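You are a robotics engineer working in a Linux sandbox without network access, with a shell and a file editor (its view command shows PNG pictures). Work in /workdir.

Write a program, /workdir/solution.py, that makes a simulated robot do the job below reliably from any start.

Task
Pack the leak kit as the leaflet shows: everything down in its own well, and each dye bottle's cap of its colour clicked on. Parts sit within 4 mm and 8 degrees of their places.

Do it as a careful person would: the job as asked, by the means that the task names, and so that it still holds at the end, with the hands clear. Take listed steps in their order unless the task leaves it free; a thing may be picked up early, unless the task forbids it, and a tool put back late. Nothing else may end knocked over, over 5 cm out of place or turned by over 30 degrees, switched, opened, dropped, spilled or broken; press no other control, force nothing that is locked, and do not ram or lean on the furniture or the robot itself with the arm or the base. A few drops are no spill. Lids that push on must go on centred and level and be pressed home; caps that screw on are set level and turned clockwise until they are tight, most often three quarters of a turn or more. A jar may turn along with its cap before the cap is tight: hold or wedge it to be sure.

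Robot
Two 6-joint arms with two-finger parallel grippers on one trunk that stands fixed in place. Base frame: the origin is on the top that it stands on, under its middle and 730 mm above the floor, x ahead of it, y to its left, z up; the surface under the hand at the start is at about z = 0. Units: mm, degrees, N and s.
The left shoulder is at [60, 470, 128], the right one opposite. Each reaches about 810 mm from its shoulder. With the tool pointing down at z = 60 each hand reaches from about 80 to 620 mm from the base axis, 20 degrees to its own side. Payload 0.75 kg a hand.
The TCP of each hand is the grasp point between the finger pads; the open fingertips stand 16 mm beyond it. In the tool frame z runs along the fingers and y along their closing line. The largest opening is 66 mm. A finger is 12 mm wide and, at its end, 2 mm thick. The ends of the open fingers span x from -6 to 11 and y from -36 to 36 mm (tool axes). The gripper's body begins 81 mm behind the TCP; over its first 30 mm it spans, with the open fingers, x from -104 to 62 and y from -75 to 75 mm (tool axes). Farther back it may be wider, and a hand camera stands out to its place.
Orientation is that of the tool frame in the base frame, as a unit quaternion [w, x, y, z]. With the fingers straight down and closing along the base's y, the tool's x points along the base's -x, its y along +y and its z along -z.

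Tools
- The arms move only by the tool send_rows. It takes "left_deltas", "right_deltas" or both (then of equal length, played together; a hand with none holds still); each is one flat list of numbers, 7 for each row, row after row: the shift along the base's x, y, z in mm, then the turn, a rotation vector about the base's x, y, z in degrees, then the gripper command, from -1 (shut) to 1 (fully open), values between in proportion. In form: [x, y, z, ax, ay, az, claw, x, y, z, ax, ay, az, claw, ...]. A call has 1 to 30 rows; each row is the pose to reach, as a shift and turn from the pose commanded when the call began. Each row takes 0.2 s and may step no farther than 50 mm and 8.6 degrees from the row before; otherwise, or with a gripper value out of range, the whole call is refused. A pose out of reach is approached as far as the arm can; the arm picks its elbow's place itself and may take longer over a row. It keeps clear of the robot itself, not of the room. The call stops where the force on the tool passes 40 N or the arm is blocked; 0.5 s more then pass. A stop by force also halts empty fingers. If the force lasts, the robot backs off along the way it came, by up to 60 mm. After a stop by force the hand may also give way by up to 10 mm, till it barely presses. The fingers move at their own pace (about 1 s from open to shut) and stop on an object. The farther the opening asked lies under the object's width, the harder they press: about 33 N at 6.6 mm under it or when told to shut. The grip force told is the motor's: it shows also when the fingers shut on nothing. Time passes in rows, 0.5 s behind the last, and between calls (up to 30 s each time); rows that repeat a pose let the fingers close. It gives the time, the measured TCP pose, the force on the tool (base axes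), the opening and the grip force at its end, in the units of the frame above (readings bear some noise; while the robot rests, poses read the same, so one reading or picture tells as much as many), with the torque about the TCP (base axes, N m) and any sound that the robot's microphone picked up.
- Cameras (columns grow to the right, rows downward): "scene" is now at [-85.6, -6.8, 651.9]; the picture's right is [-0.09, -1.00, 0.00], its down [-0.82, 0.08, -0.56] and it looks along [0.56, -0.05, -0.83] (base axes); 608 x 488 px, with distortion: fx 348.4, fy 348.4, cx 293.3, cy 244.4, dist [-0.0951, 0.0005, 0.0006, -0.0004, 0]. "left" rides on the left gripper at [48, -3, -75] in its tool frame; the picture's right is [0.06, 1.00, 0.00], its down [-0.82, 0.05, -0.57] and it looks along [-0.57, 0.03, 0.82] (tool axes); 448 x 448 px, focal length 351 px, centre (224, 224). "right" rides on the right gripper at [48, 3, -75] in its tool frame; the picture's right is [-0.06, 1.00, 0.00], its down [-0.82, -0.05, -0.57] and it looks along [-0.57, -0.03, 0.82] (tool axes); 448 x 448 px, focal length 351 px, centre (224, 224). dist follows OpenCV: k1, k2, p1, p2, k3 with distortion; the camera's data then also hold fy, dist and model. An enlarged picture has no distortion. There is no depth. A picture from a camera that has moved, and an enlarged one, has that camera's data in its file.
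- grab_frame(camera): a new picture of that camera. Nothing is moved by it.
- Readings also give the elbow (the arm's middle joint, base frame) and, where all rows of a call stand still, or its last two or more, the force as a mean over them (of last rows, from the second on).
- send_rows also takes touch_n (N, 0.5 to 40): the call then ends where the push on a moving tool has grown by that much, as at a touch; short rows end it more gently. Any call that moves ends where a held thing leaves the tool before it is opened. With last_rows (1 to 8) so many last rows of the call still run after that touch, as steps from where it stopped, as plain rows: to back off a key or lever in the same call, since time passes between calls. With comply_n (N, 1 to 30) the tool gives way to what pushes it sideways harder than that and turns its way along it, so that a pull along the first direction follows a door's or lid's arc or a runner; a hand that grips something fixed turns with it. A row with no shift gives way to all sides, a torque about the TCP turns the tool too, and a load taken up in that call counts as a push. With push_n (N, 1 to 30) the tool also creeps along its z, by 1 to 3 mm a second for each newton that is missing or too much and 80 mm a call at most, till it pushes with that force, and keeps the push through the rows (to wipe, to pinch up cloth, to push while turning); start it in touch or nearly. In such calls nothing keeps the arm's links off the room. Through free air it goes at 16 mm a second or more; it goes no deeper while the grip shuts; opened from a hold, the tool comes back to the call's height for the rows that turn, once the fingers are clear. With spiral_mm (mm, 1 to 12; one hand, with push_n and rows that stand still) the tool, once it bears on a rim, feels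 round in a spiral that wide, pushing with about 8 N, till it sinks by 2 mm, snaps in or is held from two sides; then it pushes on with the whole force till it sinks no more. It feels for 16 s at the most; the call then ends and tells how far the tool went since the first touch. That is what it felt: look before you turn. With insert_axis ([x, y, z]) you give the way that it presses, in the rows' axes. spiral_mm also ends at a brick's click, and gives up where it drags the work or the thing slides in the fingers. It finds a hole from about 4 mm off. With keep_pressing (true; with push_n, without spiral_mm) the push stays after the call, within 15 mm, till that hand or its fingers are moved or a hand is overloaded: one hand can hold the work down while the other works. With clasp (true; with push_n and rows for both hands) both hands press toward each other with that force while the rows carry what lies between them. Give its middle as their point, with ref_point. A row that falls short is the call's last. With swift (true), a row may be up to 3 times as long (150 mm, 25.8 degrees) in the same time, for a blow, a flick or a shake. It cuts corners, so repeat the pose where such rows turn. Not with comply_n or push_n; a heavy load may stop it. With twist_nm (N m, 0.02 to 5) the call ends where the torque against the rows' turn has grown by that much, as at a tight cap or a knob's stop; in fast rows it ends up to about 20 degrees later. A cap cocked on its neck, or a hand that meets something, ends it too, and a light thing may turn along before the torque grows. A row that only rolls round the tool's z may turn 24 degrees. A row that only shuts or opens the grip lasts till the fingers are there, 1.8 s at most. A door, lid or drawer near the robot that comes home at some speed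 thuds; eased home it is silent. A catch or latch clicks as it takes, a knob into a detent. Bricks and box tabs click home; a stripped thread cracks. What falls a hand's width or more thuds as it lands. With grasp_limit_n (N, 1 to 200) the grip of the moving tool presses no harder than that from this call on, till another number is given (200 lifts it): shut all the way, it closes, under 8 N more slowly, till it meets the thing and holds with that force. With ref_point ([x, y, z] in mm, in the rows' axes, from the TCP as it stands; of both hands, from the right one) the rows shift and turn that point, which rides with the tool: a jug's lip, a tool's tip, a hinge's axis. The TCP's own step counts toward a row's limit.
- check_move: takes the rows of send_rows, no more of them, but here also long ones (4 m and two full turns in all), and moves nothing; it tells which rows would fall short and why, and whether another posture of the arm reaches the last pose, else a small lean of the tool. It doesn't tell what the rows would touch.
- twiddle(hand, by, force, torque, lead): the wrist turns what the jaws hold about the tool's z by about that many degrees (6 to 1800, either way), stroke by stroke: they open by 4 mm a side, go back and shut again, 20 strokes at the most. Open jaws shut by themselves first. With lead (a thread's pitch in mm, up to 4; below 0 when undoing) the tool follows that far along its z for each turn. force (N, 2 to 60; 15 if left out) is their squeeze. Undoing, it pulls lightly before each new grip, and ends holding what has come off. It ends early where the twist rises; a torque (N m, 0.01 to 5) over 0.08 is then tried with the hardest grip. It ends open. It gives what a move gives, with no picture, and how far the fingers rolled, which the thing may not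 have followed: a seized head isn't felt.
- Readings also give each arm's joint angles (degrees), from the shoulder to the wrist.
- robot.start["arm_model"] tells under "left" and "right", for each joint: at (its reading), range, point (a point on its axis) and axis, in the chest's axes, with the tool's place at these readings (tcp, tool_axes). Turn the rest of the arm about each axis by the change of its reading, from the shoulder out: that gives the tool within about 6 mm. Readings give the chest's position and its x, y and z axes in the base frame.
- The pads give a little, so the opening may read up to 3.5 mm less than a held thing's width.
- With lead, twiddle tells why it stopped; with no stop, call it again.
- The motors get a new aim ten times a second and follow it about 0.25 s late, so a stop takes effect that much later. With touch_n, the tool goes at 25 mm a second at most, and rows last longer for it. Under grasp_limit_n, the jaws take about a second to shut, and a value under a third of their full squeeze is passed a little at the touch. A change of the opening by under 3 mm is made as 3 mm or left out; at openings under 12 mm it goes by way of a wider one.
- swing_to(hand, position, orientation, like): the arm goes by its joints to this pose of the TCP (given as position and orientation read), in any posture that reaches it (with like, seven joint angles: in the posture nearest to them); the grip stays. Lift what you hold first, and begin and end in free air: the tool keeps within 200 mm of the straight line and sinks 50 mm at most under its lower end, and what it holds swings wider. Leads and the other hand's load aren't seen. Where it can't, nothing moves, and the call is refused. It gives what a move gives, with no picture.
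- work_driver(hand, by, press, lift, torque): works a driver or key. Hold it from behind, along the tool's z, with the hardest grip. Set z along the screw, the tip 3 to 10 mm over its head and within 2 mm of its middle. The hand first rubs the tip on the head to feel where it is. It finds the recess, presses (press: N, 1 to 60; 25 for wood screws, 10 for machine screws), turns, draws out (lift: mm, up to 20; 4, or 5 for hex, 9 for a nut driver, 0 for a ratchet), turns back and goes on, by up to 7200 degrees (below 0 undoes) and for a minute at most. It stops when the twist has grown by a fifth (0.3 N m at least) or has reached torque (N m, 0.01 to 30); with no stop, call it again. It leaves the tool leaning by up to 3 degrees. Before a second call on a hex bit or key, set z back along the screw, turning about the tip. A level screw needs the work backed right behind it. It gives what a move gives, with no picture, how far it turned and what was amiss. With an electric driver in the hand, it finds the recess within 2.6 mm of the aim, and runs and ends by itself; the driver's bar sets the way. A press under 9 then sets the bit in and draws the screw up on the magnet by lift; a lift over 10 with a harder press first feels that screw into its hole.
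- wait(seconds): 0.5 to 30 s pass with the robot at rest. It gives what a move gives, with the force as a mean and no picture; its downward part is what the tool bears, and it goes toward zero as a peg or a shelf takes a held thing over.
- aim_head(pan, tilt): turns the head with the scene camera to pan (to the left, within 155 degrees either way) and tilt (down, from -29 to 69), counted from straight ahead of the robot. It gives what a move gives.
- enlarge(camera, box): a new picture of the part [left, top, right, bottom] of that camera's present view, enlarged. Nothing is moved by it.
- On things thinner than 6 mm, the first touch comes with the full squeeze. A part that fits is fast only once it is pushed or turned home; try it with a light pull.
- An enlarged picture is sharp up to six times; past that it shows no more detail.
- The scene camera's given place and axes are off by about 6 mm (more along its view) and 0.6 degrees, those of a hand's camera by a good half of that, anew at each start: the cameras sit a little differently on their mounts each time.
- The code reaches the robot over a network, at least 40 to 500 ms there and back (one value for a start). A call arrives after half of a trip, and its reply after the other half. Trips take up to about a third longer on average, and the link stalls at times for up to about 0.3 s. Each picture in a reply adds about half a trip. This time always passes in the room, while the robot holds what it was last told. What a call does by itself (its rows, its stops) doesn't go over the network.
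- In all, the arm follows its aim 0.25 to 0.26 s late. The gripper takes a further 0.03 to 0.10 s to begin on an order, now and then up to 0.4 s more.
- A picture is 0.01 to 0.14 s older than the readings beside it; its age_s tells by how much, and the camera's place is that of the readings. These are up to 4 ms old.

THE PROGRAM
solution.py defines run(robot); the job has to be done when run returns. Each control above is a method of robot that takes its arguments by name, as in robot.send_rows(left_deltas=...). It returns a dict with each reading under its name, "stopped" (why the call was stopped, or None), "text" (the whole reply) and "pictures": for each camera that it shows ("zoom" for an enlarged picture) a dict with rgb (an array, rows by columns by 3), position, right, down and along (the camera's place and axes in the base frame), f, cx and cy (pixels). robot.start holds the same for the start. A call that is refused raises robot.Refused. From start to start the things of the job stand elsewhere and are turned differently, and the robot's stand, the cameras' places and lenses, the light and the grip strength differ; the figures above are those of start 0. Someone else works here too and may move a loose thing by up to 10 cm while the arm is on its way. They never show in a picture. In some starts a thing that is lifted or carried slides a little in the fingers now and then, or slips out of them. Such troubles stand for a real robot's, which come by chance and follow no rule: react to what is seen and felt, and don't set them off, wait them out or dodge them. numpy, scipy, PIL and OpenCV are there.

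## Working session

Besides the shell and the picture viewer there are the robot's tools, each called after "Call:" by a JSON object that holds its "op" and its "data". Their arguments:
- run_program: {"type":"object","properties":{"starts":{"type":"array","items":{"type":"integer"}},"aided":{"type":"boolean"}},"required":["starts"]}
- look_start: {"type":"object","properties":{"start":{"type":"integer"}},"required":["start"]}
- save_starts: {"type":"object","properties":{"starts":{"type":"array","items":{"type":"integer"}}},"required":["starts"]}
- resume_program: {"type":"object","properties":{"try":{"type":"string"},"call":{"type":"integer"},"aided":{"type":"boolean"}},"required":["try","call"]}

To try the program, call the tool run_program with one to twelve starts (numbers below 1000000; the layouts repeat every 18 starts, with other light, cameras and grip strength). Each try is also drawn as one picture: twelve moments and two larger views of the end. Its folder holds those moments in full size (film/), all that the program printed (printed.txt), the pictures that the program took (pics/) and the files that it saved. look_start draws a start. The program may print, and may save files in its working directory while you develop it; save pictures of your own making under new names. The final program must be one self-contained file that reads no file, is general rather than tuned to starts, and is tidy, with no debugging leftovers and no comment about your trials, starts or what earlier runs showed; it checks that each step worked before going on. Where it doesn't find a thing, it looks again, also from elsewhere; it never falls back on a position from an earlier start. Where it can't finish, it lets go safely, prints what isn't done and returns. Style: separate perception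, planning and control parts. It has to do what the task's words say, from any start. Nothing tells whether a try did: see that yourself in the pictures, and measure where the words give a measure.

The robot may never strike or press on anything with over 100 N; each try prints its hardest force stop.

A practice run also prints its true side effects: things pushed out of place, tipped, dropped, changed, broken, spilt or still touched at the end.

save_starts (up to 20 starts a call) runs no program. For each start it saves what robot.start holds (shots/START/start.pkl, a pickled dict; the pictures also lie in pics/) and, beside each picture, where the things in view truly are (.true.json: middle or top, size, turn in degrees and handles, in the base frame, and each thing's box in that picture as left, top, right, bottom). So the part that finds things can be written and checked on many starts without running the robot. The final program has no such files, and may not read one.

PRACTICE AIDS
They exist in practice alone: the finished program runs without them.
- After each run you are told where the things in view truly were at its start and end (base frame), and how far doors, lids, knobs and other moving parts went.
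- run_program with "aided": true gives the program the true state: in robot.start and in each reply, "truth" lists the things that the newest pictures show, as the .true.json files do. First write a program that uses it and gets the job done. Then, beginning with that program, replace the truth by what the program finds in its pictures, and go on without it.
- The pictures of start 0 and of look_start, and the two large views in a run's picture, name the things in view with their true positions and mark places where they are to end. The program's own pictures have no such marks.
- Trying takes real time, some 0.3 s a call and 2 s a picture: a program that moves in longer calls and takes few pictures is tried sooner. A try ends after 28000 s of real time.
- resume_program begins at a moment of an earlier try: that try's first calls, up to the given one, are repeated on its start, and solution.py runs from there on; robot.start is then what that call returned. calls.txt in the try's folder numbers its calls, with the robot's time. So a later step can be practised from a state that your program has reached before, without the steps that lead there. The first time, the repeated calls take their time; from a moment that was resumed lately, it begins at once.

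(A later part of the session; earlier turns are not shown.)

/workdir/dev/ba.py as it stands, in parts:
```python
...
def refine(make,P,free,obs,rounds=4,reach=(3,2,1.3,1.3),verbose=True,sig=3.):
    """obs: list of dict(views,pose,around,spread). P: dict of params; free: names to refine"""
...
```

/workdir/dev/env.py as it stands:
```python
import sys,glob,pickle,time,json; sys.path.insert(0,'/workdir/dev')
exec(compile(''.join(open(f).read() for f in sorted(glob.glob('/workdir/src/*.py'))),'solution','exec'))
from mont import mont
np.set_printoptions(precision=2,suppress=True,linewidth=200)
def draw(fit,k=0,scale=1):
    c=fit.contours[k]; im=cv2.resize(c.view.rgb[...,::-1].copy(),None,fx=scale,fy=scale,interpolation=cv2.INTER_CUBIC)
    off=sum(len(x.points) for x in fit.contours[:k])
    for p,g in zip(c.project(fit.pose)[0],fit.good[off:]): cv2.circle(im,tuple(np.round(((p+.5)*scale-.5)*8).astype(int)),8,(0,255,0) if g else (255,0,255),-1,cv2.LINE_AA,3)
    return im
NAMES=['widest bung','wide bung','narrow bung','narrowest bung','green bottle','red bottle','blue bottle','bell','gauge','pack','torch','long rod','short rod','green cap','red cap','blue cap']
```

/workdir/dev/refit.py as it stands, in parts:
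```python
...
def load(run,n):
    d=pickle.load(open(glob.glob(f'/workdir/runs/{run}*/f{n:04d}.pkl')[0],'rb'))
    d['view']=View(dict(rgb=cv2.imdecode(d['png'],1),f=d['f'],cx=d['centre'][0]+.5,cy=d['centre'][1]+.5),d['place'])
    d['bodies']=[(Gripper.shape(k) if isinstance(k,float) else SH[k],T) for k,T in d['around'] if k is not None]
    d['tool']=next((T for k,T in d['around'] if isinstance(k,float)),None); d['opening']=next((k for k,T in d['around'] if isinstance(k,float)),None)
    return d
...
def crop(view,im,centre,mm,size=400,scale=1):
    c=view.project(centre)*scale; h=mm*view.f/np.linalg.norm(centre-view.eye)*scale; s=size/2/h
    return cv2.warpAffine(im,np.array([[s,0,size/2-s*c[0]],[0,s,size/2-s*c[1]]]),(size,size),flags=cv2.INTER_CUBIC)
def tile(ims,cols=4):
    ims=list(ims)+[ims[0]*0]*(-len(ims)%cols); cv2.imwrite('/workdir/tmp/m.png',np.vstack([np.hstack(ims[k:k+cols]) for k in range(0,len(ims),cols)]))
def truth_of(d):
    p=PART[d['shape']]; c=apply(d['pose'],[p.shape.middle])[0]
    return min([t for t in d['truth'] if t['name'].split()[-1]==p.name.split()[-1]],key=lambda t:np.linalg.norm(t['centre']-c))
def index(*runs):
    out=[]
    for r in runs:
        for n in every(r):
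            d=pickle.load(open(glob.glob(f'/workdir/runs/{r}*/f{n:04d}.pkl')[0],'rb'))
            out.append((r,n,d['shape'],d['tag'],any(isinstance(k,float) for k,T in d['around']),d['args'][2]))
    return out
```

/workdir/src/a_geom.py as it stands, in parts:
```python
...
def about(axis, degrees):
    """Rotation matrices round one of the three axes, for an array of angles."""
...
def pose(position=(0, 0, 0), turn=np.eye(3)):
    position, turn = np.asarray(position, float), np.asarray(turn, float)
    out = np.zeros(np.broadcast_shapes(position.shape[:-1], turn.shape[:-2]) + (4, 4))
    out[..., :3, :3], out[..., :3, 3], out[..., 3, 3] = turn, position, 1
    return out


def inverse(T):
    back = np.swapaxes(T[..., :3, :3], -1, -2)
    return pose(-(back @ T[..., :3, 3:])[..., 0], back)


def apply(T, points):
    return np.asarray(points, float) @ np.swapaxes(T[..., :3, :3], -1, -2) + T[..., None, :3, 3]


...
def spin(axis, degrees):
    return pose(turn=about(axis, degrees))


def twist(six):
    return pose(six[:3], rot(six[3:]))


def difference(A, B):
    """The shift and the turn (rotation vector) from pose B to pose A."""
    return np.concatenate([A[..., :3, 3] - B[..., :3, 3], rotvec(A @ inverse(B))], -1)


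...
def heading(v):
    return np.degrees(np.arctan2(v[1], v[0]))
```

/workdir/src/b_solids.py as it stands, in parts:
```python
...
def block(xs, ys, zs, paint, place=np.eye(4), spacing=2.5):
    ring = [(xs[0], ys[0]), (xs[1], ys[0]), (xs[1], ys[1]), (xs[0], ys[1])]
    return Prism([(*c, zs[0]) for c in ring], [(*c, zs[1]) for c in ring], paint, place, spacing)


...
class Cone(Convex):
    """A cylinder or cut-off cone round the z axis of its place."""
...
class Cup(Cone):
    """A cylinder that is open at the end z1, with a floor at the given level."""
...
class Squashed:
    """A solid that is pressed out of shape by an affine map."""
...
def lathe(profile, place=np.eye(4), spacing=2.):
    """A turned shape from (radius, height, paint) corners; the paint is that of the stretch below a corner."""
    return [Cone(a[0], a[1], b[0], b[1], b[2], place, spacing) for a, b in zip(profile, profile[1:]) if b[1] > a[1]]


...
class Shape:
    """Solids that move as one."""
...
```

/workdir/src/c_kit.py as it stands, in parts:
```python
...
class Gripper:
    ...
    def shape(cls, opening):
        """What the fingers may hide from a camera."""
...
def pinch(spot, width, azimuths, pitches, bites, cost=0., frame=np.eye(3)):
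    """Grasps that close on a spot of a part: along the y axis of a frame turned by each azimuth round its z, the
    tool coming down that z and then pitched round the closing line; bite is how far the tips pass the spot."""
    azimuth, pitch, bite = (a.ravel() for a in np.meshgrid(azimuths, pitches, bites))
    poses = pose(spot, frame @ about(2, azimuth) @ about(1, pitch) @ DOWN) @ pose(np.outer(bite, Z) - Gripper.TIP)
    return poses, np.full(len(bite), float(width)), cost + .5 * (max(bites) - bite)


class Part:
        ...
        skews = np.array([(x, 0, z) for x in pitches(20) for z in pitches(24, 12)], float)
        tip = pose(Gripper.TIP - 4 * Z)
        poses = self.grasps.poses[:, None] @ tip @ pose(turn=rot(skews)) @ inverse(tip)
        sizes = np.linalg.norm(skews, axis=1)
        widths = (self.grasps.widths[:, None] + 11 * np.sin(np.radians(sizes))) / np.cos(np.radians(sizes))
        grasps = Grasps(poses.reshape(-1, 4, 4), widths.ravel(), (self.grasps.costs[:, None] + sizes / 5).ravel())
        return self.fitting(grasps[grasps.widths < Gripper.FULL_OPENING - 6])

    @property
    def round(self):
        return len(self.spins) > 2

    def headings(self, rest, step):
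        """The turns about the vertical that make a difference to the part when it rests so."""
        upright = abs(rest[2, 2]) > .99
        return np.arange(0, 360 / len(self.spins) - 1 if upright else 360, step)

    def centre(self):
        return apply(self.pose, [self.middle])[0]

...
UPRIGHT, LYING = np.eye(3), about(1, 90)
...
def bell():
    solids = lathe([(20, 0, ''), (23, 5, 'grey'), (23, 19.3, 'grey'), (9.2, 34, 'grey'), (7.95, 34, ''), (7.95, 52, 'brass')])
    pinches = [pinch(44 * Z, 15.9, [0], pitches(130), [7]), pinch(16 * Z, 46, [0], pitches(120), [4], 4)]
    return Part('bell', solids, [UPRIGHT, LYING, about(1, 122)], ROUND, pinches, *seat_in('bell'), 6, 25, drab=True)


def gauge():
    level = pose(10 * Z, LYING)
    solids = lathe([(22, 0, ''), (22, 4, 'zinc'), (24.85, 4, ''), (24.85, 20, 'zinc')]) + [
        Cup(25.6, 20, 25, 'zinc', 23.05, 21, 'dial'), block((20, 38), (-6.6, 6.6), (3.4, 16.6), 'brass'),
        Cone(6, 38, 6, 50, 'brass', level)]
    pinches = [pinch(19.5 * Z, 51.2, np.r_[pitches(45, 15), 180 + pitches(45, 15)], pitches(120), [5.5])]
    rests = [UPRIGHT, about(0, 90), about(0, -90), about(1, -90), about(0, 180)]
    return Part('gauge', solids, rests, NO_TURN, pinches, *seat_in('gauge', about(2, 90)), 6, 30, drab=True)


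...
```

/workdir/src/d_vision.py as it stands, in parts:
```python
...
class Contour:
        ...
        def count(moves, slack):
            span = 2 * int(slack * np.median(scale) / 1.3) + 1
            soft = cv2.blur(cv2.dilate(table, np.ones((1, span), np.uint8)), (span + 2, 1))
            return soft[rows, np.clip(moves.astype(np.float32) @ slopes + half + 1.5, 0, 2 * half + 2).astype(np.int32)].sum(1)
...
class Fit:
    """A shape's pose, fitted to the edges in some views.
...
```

View /workdir/tmp/m.png

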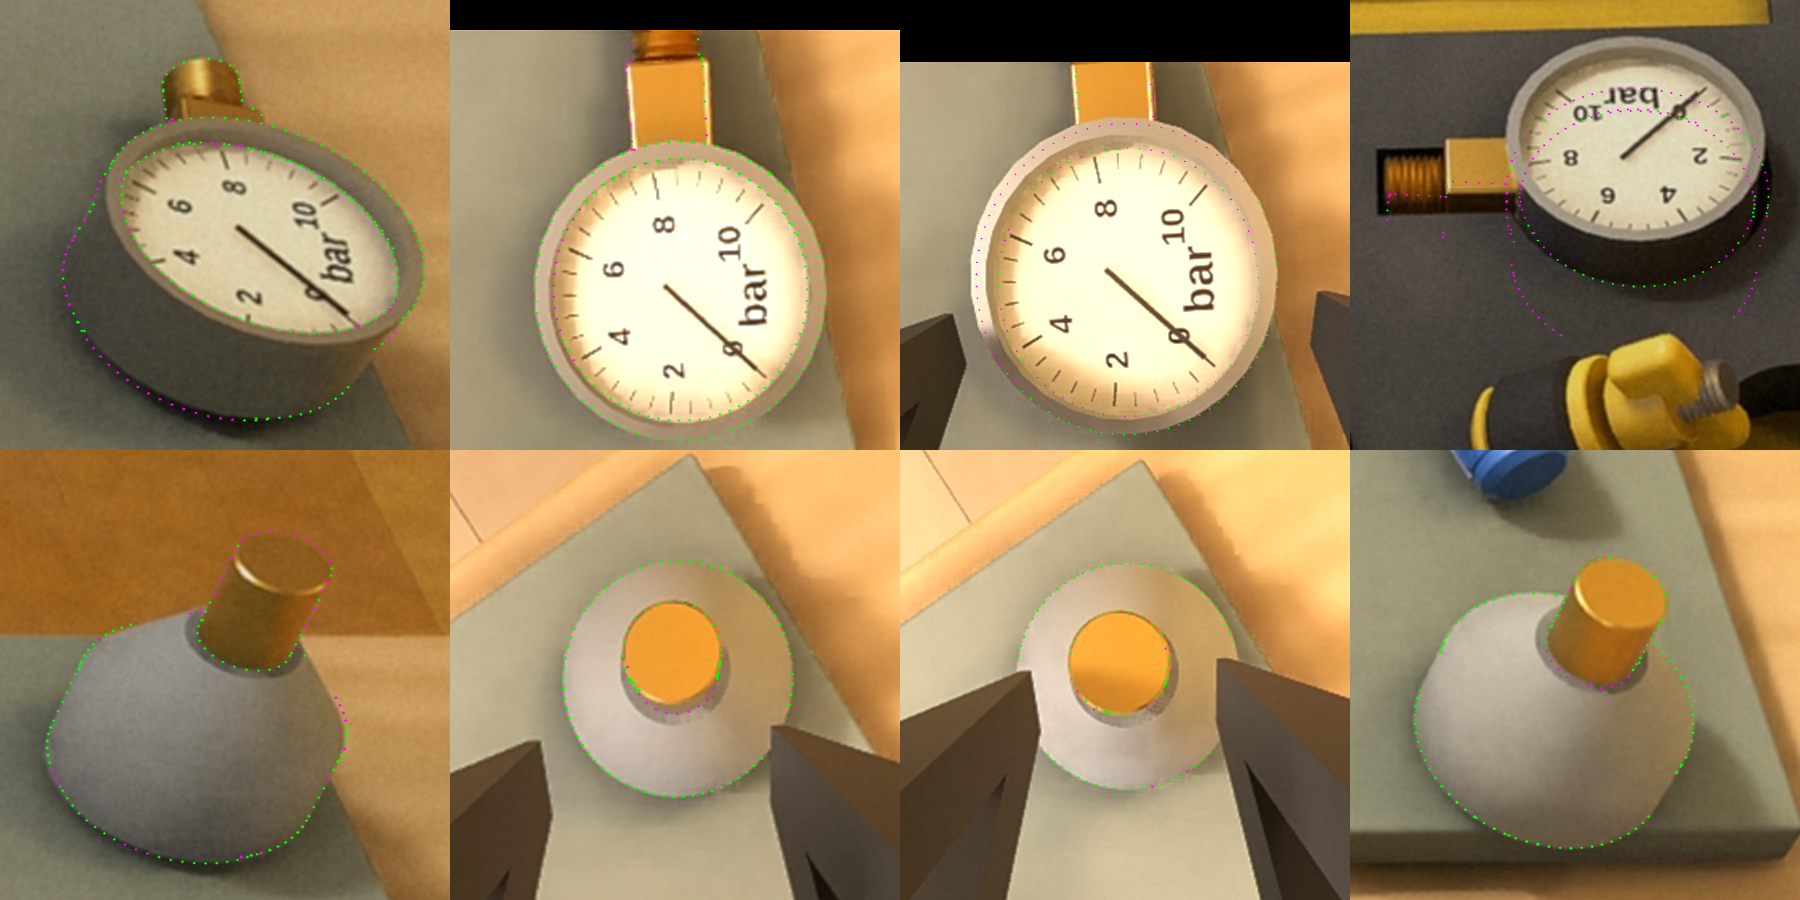

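```bash
cd /workdir/dev; cat > v.py <<'E'
from refit import *
exec(open('ba.py').read())
def gauge_(P,marks=2):
    S=lathe([(22,0,0),(22,4,'zinc'),(24.7,4,0),(24.7,20,'zinc')])+[Cup(25.75,20,25.2,'zinc',23.15,P['fz'],'dial')]+[block((20,38),(-6.55,6.55),(3.7,16.8),'brass'),Cone(6.1,38,6.1,49.5,'brass',pose([0,0,10.3],LYING))]
    if marks: S+=[block((P['n0'],P['n1']),(-P['w'],P['w']),(P['fz'],P['nz']),'rubber',spin(2,P['a']),1.5)]
    if marks>1: S+=[block((P['t0'],P['t1']),(-P['tw'],P['tw']),(P['fz'],P['fz']+.1),'rubber',spin(2,P['a']-P['da']*k),1.2) for k in range(1,6)]
    return Shape(S)
P=dict(fz=21.3,n0=0,n1=18,w=.55,nz=22,a=-135,t0=17.5,t1=21.5,tw=.45,da=54)
obs=[]
for r,n,s,tag,hand,reach in index('013_start10','013_start7'):
    if s=='gauge' and tag!='held' and reach<=7:
        d=load(r,n); t=truth_of(d)
        if t['tilt']>1 or t['centre'][2]>41 or (r,n)==('013_start10',215): continue
        T=pose(np.r_[d['pose'][:2,3],t['centre'][2]-12.5],about(2,heading(d['pose'][:3,0])))
        f=Fit([d['view']],gauge_(P),T,d['bodies'],[3,3,.4,.2,.2,5],6)
        obs.append(dict(views=[d['view']],pose=f.pose,around=d['bodies'],spread=[2,2,.4,.2,.2,1],hand=hand))
P=refine(gauge_,P,['fz','w','a','tw','da','nz'],obs,3,(1.3,1,.8),True,1.)
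tile([crop(o['views'][0],draw(o['fit'],0,3),apply(o['pose'],[[0,0,20]])[0],35,450,3) for o in obs[::len(obs)//4][:4]],4)
rnd=np.random.default_rng(0)
for m in(0,1,2):
    S=gauge_(P,m); E=[]
    for o in obs:
        for k in range(3*o['hand']):
            T=o['fit'].pose; g=twist(np.zeros(6))@T@twist(rnd.normal(size=6)*[2,2,1.5,1,1,3])
            f=Fit(o['views'],S,g,o['around'],[4,4,2,2,2,8],7); e=difference(f.pose,T); E.append([np.linalg.norm(e[:3]),np.linalg.norm(e[3:5]),abs(e[5]),f.quality])
    print(m,np.percentile(E,[10,50,90,100],axis=0).T.round(2).tolist())
E
timeout 500 python3 v.py
```

```text
round 0 q 0.819 min 0.75 med err 0.139 max step 0.07
round 1 q 0.817 min 0.76 med err 0.134 max step 0.05
round 2 q 0.818 min 0.76 med err 0.132 max step 0.02
fz=21.27 w=0.50 a=-134.86 tw=0.38 da=54.01 nz=21.97
0 [[0.3, 0.76, 1.32, 5.8], [0.2, 0.72, 1.29, 2.54], [0.01, 0.74, 1.46, 5.1], [0.78, 0.88, 0.92, 0.96]]
1 [[0.3, 0.7, 1.22, 1.58], [0.21, 0.64, 1.39, 2.7], [0.02, 0.16, 0.48, 0.79], [0.79, 0.85, 0.88, 0.91]]
2 [[0.22, 0.63, 1.16, 1.32], [0.13, 0.5, 1.13, 1.86], [0.01, 0.02, 0.06, 0.1], [0.82, 0.85, 0.86, 0.87]]
```

View /workdir/tmp/m.png

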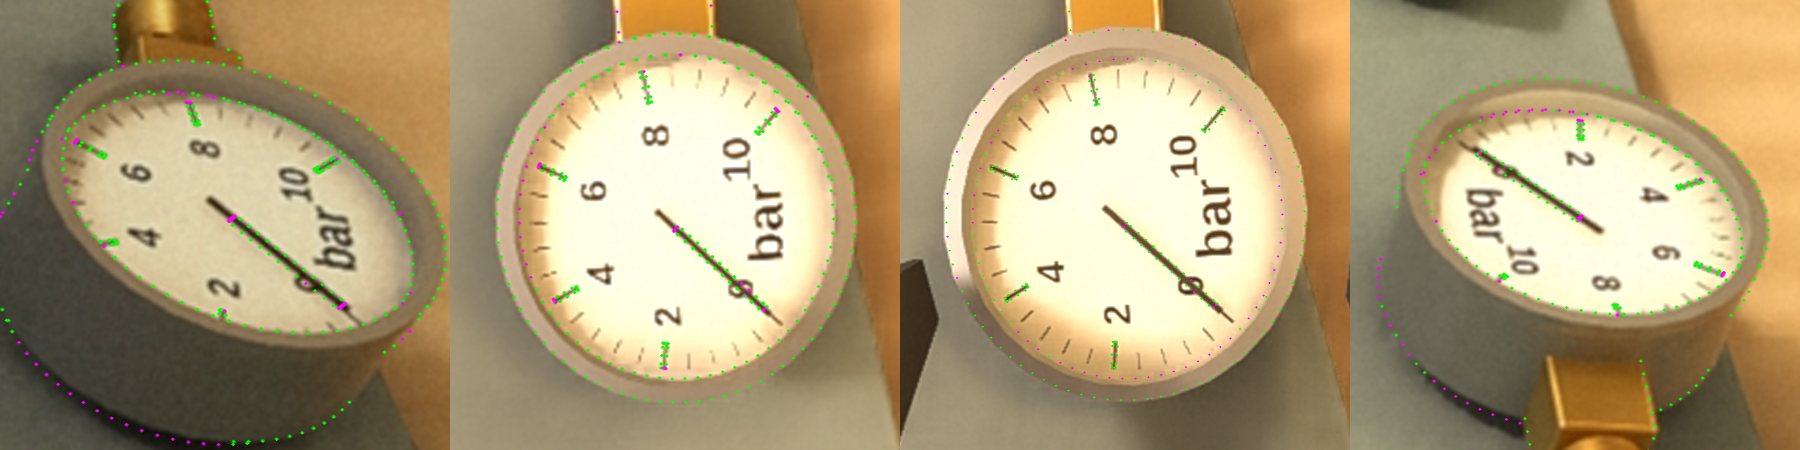

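```bash
cd /workdir; cat > dev/ed.py <<'E'
def sub(f,a,b):
    f='/workdir/'+f; s=open(f).read(); assert s.count(a)==1,(f,a,s.count(a)); open(f,'w').write(s.replace(a,b))
def cut(f,a,b,new):
    f='/workdir/'+f; s=open(f).read(); assert s.count(a)==1,(f,a,s.count(a)); i=s.index(a); j=s.index(b,i) if b else len(s); open(f,'w').write(s[:i]+new+s[j:])
E
cd dev; python3 - <<'E'
from ed import *
cut('src/c_kit.py',"    level = pose(10 * Z, LYING)","    pinches = [pinch(19.5",'''    marks = [(-135, -3, 18, .5, 22)] + [(-135 - 54 * k, 17.5, 21.5, .38, 21.4) for k in range(1, 6)]
    solids = lathe([(22, 0, ''), (22, 4, 'zinc'), (24.7, 4, ''), (24.7, 20, 'zinc')])
    solids += [Cup(25.75, 20, 25.2, 'zinc', 23.15, 21.3, 'dial'), block((20, 38), (-6.55, 6.55), (3.7, 16.8), 'brass'),
               Cone(6.1, 38, 6.1, 49.5, 'brass', pose(10.3 * Z, LYING))]
    solids += [block((r0, r1), (-half, half), (21.3, top), 'rubber', spin(2, turn), 1.5) for turn, r0, r1, half, top in marks]
''')
sub('src/c_kit.py',"(23, 5, 'grey'), (23, 19.3, 'grey'), (9.2, 34, 'grey'), (7.95, 34, ''), (7.95, 52, 'brass')","(23, 4.5, 'grey'), (23, 19.6, 'grey'), (8.9, 34.5, 'grey'), (7.9, 34.5, ''), (7.9, 52.3, 'brass')")
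sub('src/c_kit.py','''    @property
    def round(self):''','''    def squashed(self, hold, share):
        """The shape when the fingers press it to a share of its width; hold is its pose in the tool frame."""
        warp = inverse(hold) @ np.diag([1, share, 1, 1]) @ hold
        return Shape([Squashed(solid, warp) for solid in self.shape.solids])

    @property
    def round(self):''')
E
cat > v.py <<'E'
from refit import *
ims=[]
for r,n,s,tag,hand,reach in index('013_start10','013_start7'):
    if 'bung' in str(s) and tag=='held' and reach<=4 and n%3==1:
        d=load(r,n); p=PART[s]; g=d['args'][0]; hold=inverse(d['tool'])@g; out=[]
        for sh in np.arange(.62,.83,.02):
            f=Fit([d['view']],p.squashed(hold,sh),g,d['bodies'],d['args'][1]*2,4,d['pivot']); out.append((f.merit,sh,f))
        m,sh,f=max(out,key=lambda x:x[0]); print(r,n,s,'w %.1f'%(d['opening']-2),'best %.2f q %.2f'%(sh,f.quality),[o[0] for o in out],difference(inverse(d['tool'])@f.pose@pose(f.pivot),hold@pose(f.pivot)).round(1))
        ims.append(crop(d['view'],draw(f,0,2),f.centre(),40,300,2))
tile(ims[:12],6)
E
timeout 500 python3 v.py
```

```text
013_start10 34 widest bung w 10.3 best 0.68 q 0.86 [-47, 5, 115, 208, 156, 138, -10, -61, -92, -113, -122] [ 1.8 -0.1  0.9  0.1  0.9  0.7]
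013_start10 40 widest bung w 10.6 best 0.70 q 0.72 [-59, -34, 52, 111, 128, 75, 13, -34, -66, -98, -118] [ 0.5 -0.3  2.1 -0.8  0.9 -0.1]
013_start10 79 wide bung w 10.3 best 0.68 q 0.94 [23, 86, 146, 180, 176, 82, 34, -13, -14, -36, -46] [ 0.   0.   1.4 -0.1  0.1  0.6]
013_start10 94 wide bung w 10.1 best 0.68 q 0.92 [37, 96, 150, 176, 166, 83, 30, 6, -39, -47, -49] [ 0.5  0.   1.8 -0.2 -0.  -0.9]
013_start10 115 narrowest bung w 10.0 best 0.70 q 0.85 [48, 59, 64, 64, 67, 51, 41, 36, 37, 27, 13] [ 0.8  0.   0.1 -0.4  1.1 -0.1]
013_start10 118 narrowest bung w 10.0 best 0.62 q 0.76 [61, 50, 49, 43, 37, 28, -8, -20, -29, -16, -19] [ 1.6 -0.4 -0.5  0.2  3.6 -0.3]
013_start10 121 narrowest bung w 10.0 best 0.66 q 0.83 [-9, 67, 71, 63, 40, 47, 36, 31, 12, 17, 23] [ 2.2 -0.2  0.2 -1.4 -1.6 -0.3]
013_start10 124 narrowest bung w 10.0 best 0.66 q 0.85 [59, 40, 70, 64, 43, 12, 7, -7, -3, -3, -22] [ 1.8 -0.2  0.2 -2.8 -2.9 -0.7]
013_start10 127 narrowest bung w 10.0 best 0.64 q 0.79 [64, 66, 48, 53, 38, 33, 12, -3, 1, 3, -12] [ 1.2 -0.8  0.1 -0.1  3.   0.4]
013_start7 46 widest bung w 10.6 best 0.68 q 0.71 [-51, -5, 70, 88, 76, 32, 3, -70, -96, -80, -86] [ 0.1  0.  -0.   0.1  2.5  0.3]
013_start7 55 widest bung w 10.6 best 0.68 q 0.68 [-83, 37, 67, 78, 74, 11, 3, -29, -76, -80, -114] [ 0.9 -0.2  0.4 -0.3  1.3 -0.2]
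013_start7 73 wide bung w 10.3 best 0.70 q 0.92 [32, 77, 131, 154, 157, 123, 47, 13, -2, -31, -36] [-0.  -0.2  1.7 -0.5  0.7  0.5]
013_start7 118 narrow bung w 10.3 best 0.68 q 0.82 [37, 61, 70, 74, 67, 48, 16, 11, -5, -9, -21] [ 1.5  0.3  1.1 -1.1  0.  -0.2]
013_start7 121 narrow bung w 10.3 best 0.68 q 0.76 [14, 24, 35, 63, 54, 48, 18, -1, -1, -25, -25] [ 1.7 -0.1 -0.1 -2.7  3.4 -0.5]
013_start7 124 narrow bung w 10.3 best 0.70 q 0.75 [2, 13, 44, 49, 60, 49, 39, 17, -8, -28, -35] [ 1.9 -0.3 -0.7 -2.5  1.5 -0.2]
013_start7 127 narrow bung w 10.3 best 0.70 q 0.78 [1, 12, 30, 10, 68, 62, 36, 19, 3, -32, -24] [ 1.8 -0.3 -1.  -2.6  2.2 -0.4]
013_start7 130 narrow bung w 10.3 best 0.66 q 0.65 [17, 8, 44, 39, 42, 37, 26, 15, -12, -16, -42] [ 2.6 -0.3 -1.  -1.7  5.2 -0.5]
013_start7 139 narrow bung w 10.3 best 0.66 q 0.77 [27, 56, 76, 75, 73, 46, 45, 31, 1, -61, -38] [ 0.4 -0.4 -0.4  0.   0.1 -0.5]
```

View /workdir/tmp/m.png

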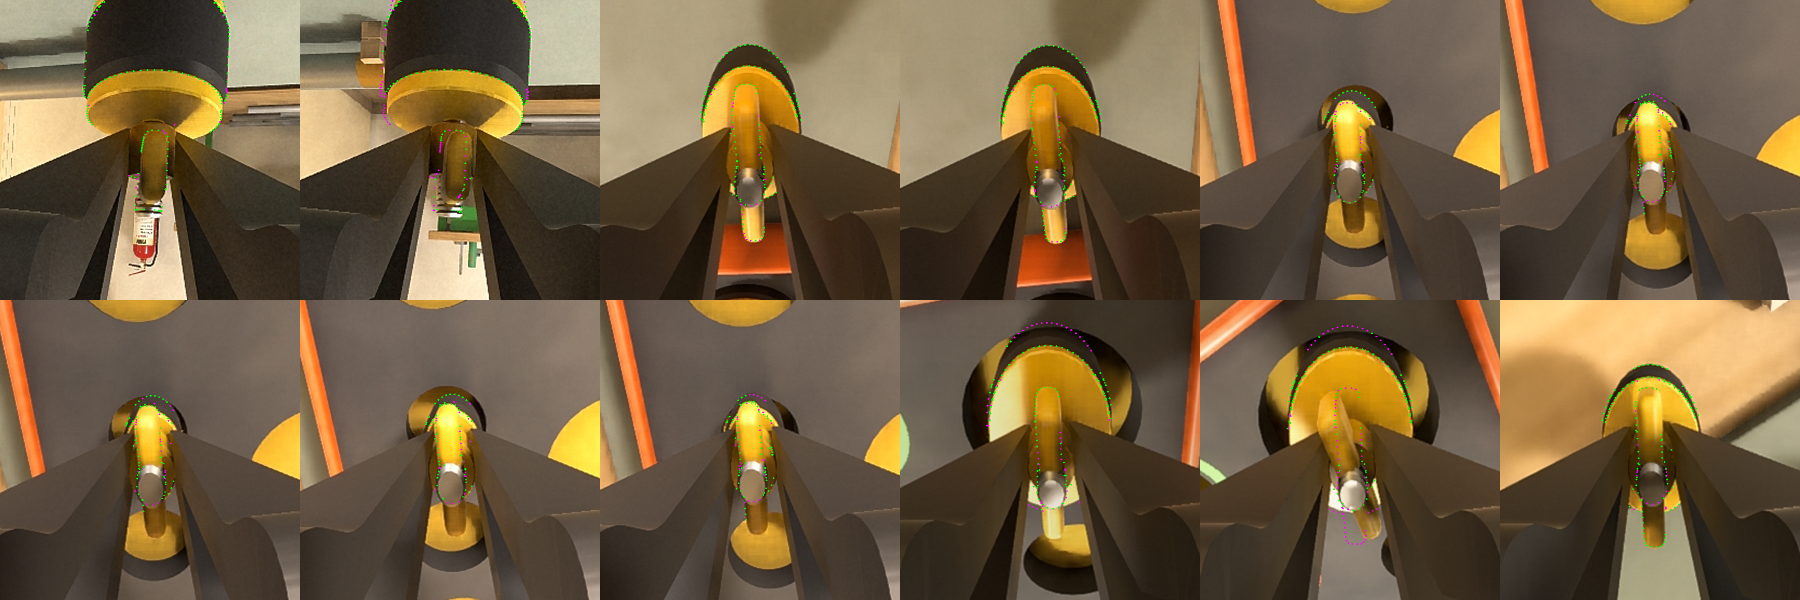

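```bash
cd /workdir; ls; wc -l src/*.py dev/*.py; cat build.sh
```

```text
build.sh
dev
pics
runs
shots
solution.py
src
start0
tmp
    93 src/a_geom.py
   271 src/b_solids.py
   279 src/c_kit.py
   214 src/d_vision.py
   229 src/d_wsearch.py
   102 src/e_kin.py
   228 src/f_plan.py
   146 src/g_arm.py
   234 src/h_hand.py
    99 src/i_job.py
    40 dev/armfit.py
    34 dev/ba.py
   113 dev/base.py
    19 dev/caseba.py
    26 dev/caseba2.py
    33 dev/casefit.py
    15 dev/clear0.py
     4 dev/ed.py
    10 dev/env.py
    25 dev/fake.py
    18 dev/fr.py
    14 dev/fr2.py
    73 dev/hooks.py
    23 dev/lagfit.py
    11 dev/mont.py
    11 dev/p1.py
    37 dev/p2.py
    94 dev/p3.py
    24 dev/p4.py
    10 dev/plot.py
    24 dev/refit.py
     3 dev/scenedata.py
    49 dev/shapefit.py
    26 dev/shapes.py
     3 dev/show.py
    11 dev/t_cal.py
    44 dev/t_plan.py
    30 dev/t_scene.py
    24 dev/t_tones.py
     6 dev/truth.py
    10 dev/v.py
     4 dev/x1.py
    18 dev/x2.py
  2781 total
#!/bin/bash
# build.sh            -> clean solution.py ;  build.sh WATCHDOG_S [extra.py] -> dev build with hooks
cd /workdir; cat src/*.py > solution.py
if [ -n "$1" ]; then cat dev/hooks.py >> solution.py; echo "_WATCH=$1" >> solution.py; [ -n "$2" ] && cat "$2" >> solution.py; fi
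python3 -c "import runpy; runpy.run_path('/workdir/solution.py')" && echo built $(wc -l < solution.py)
```

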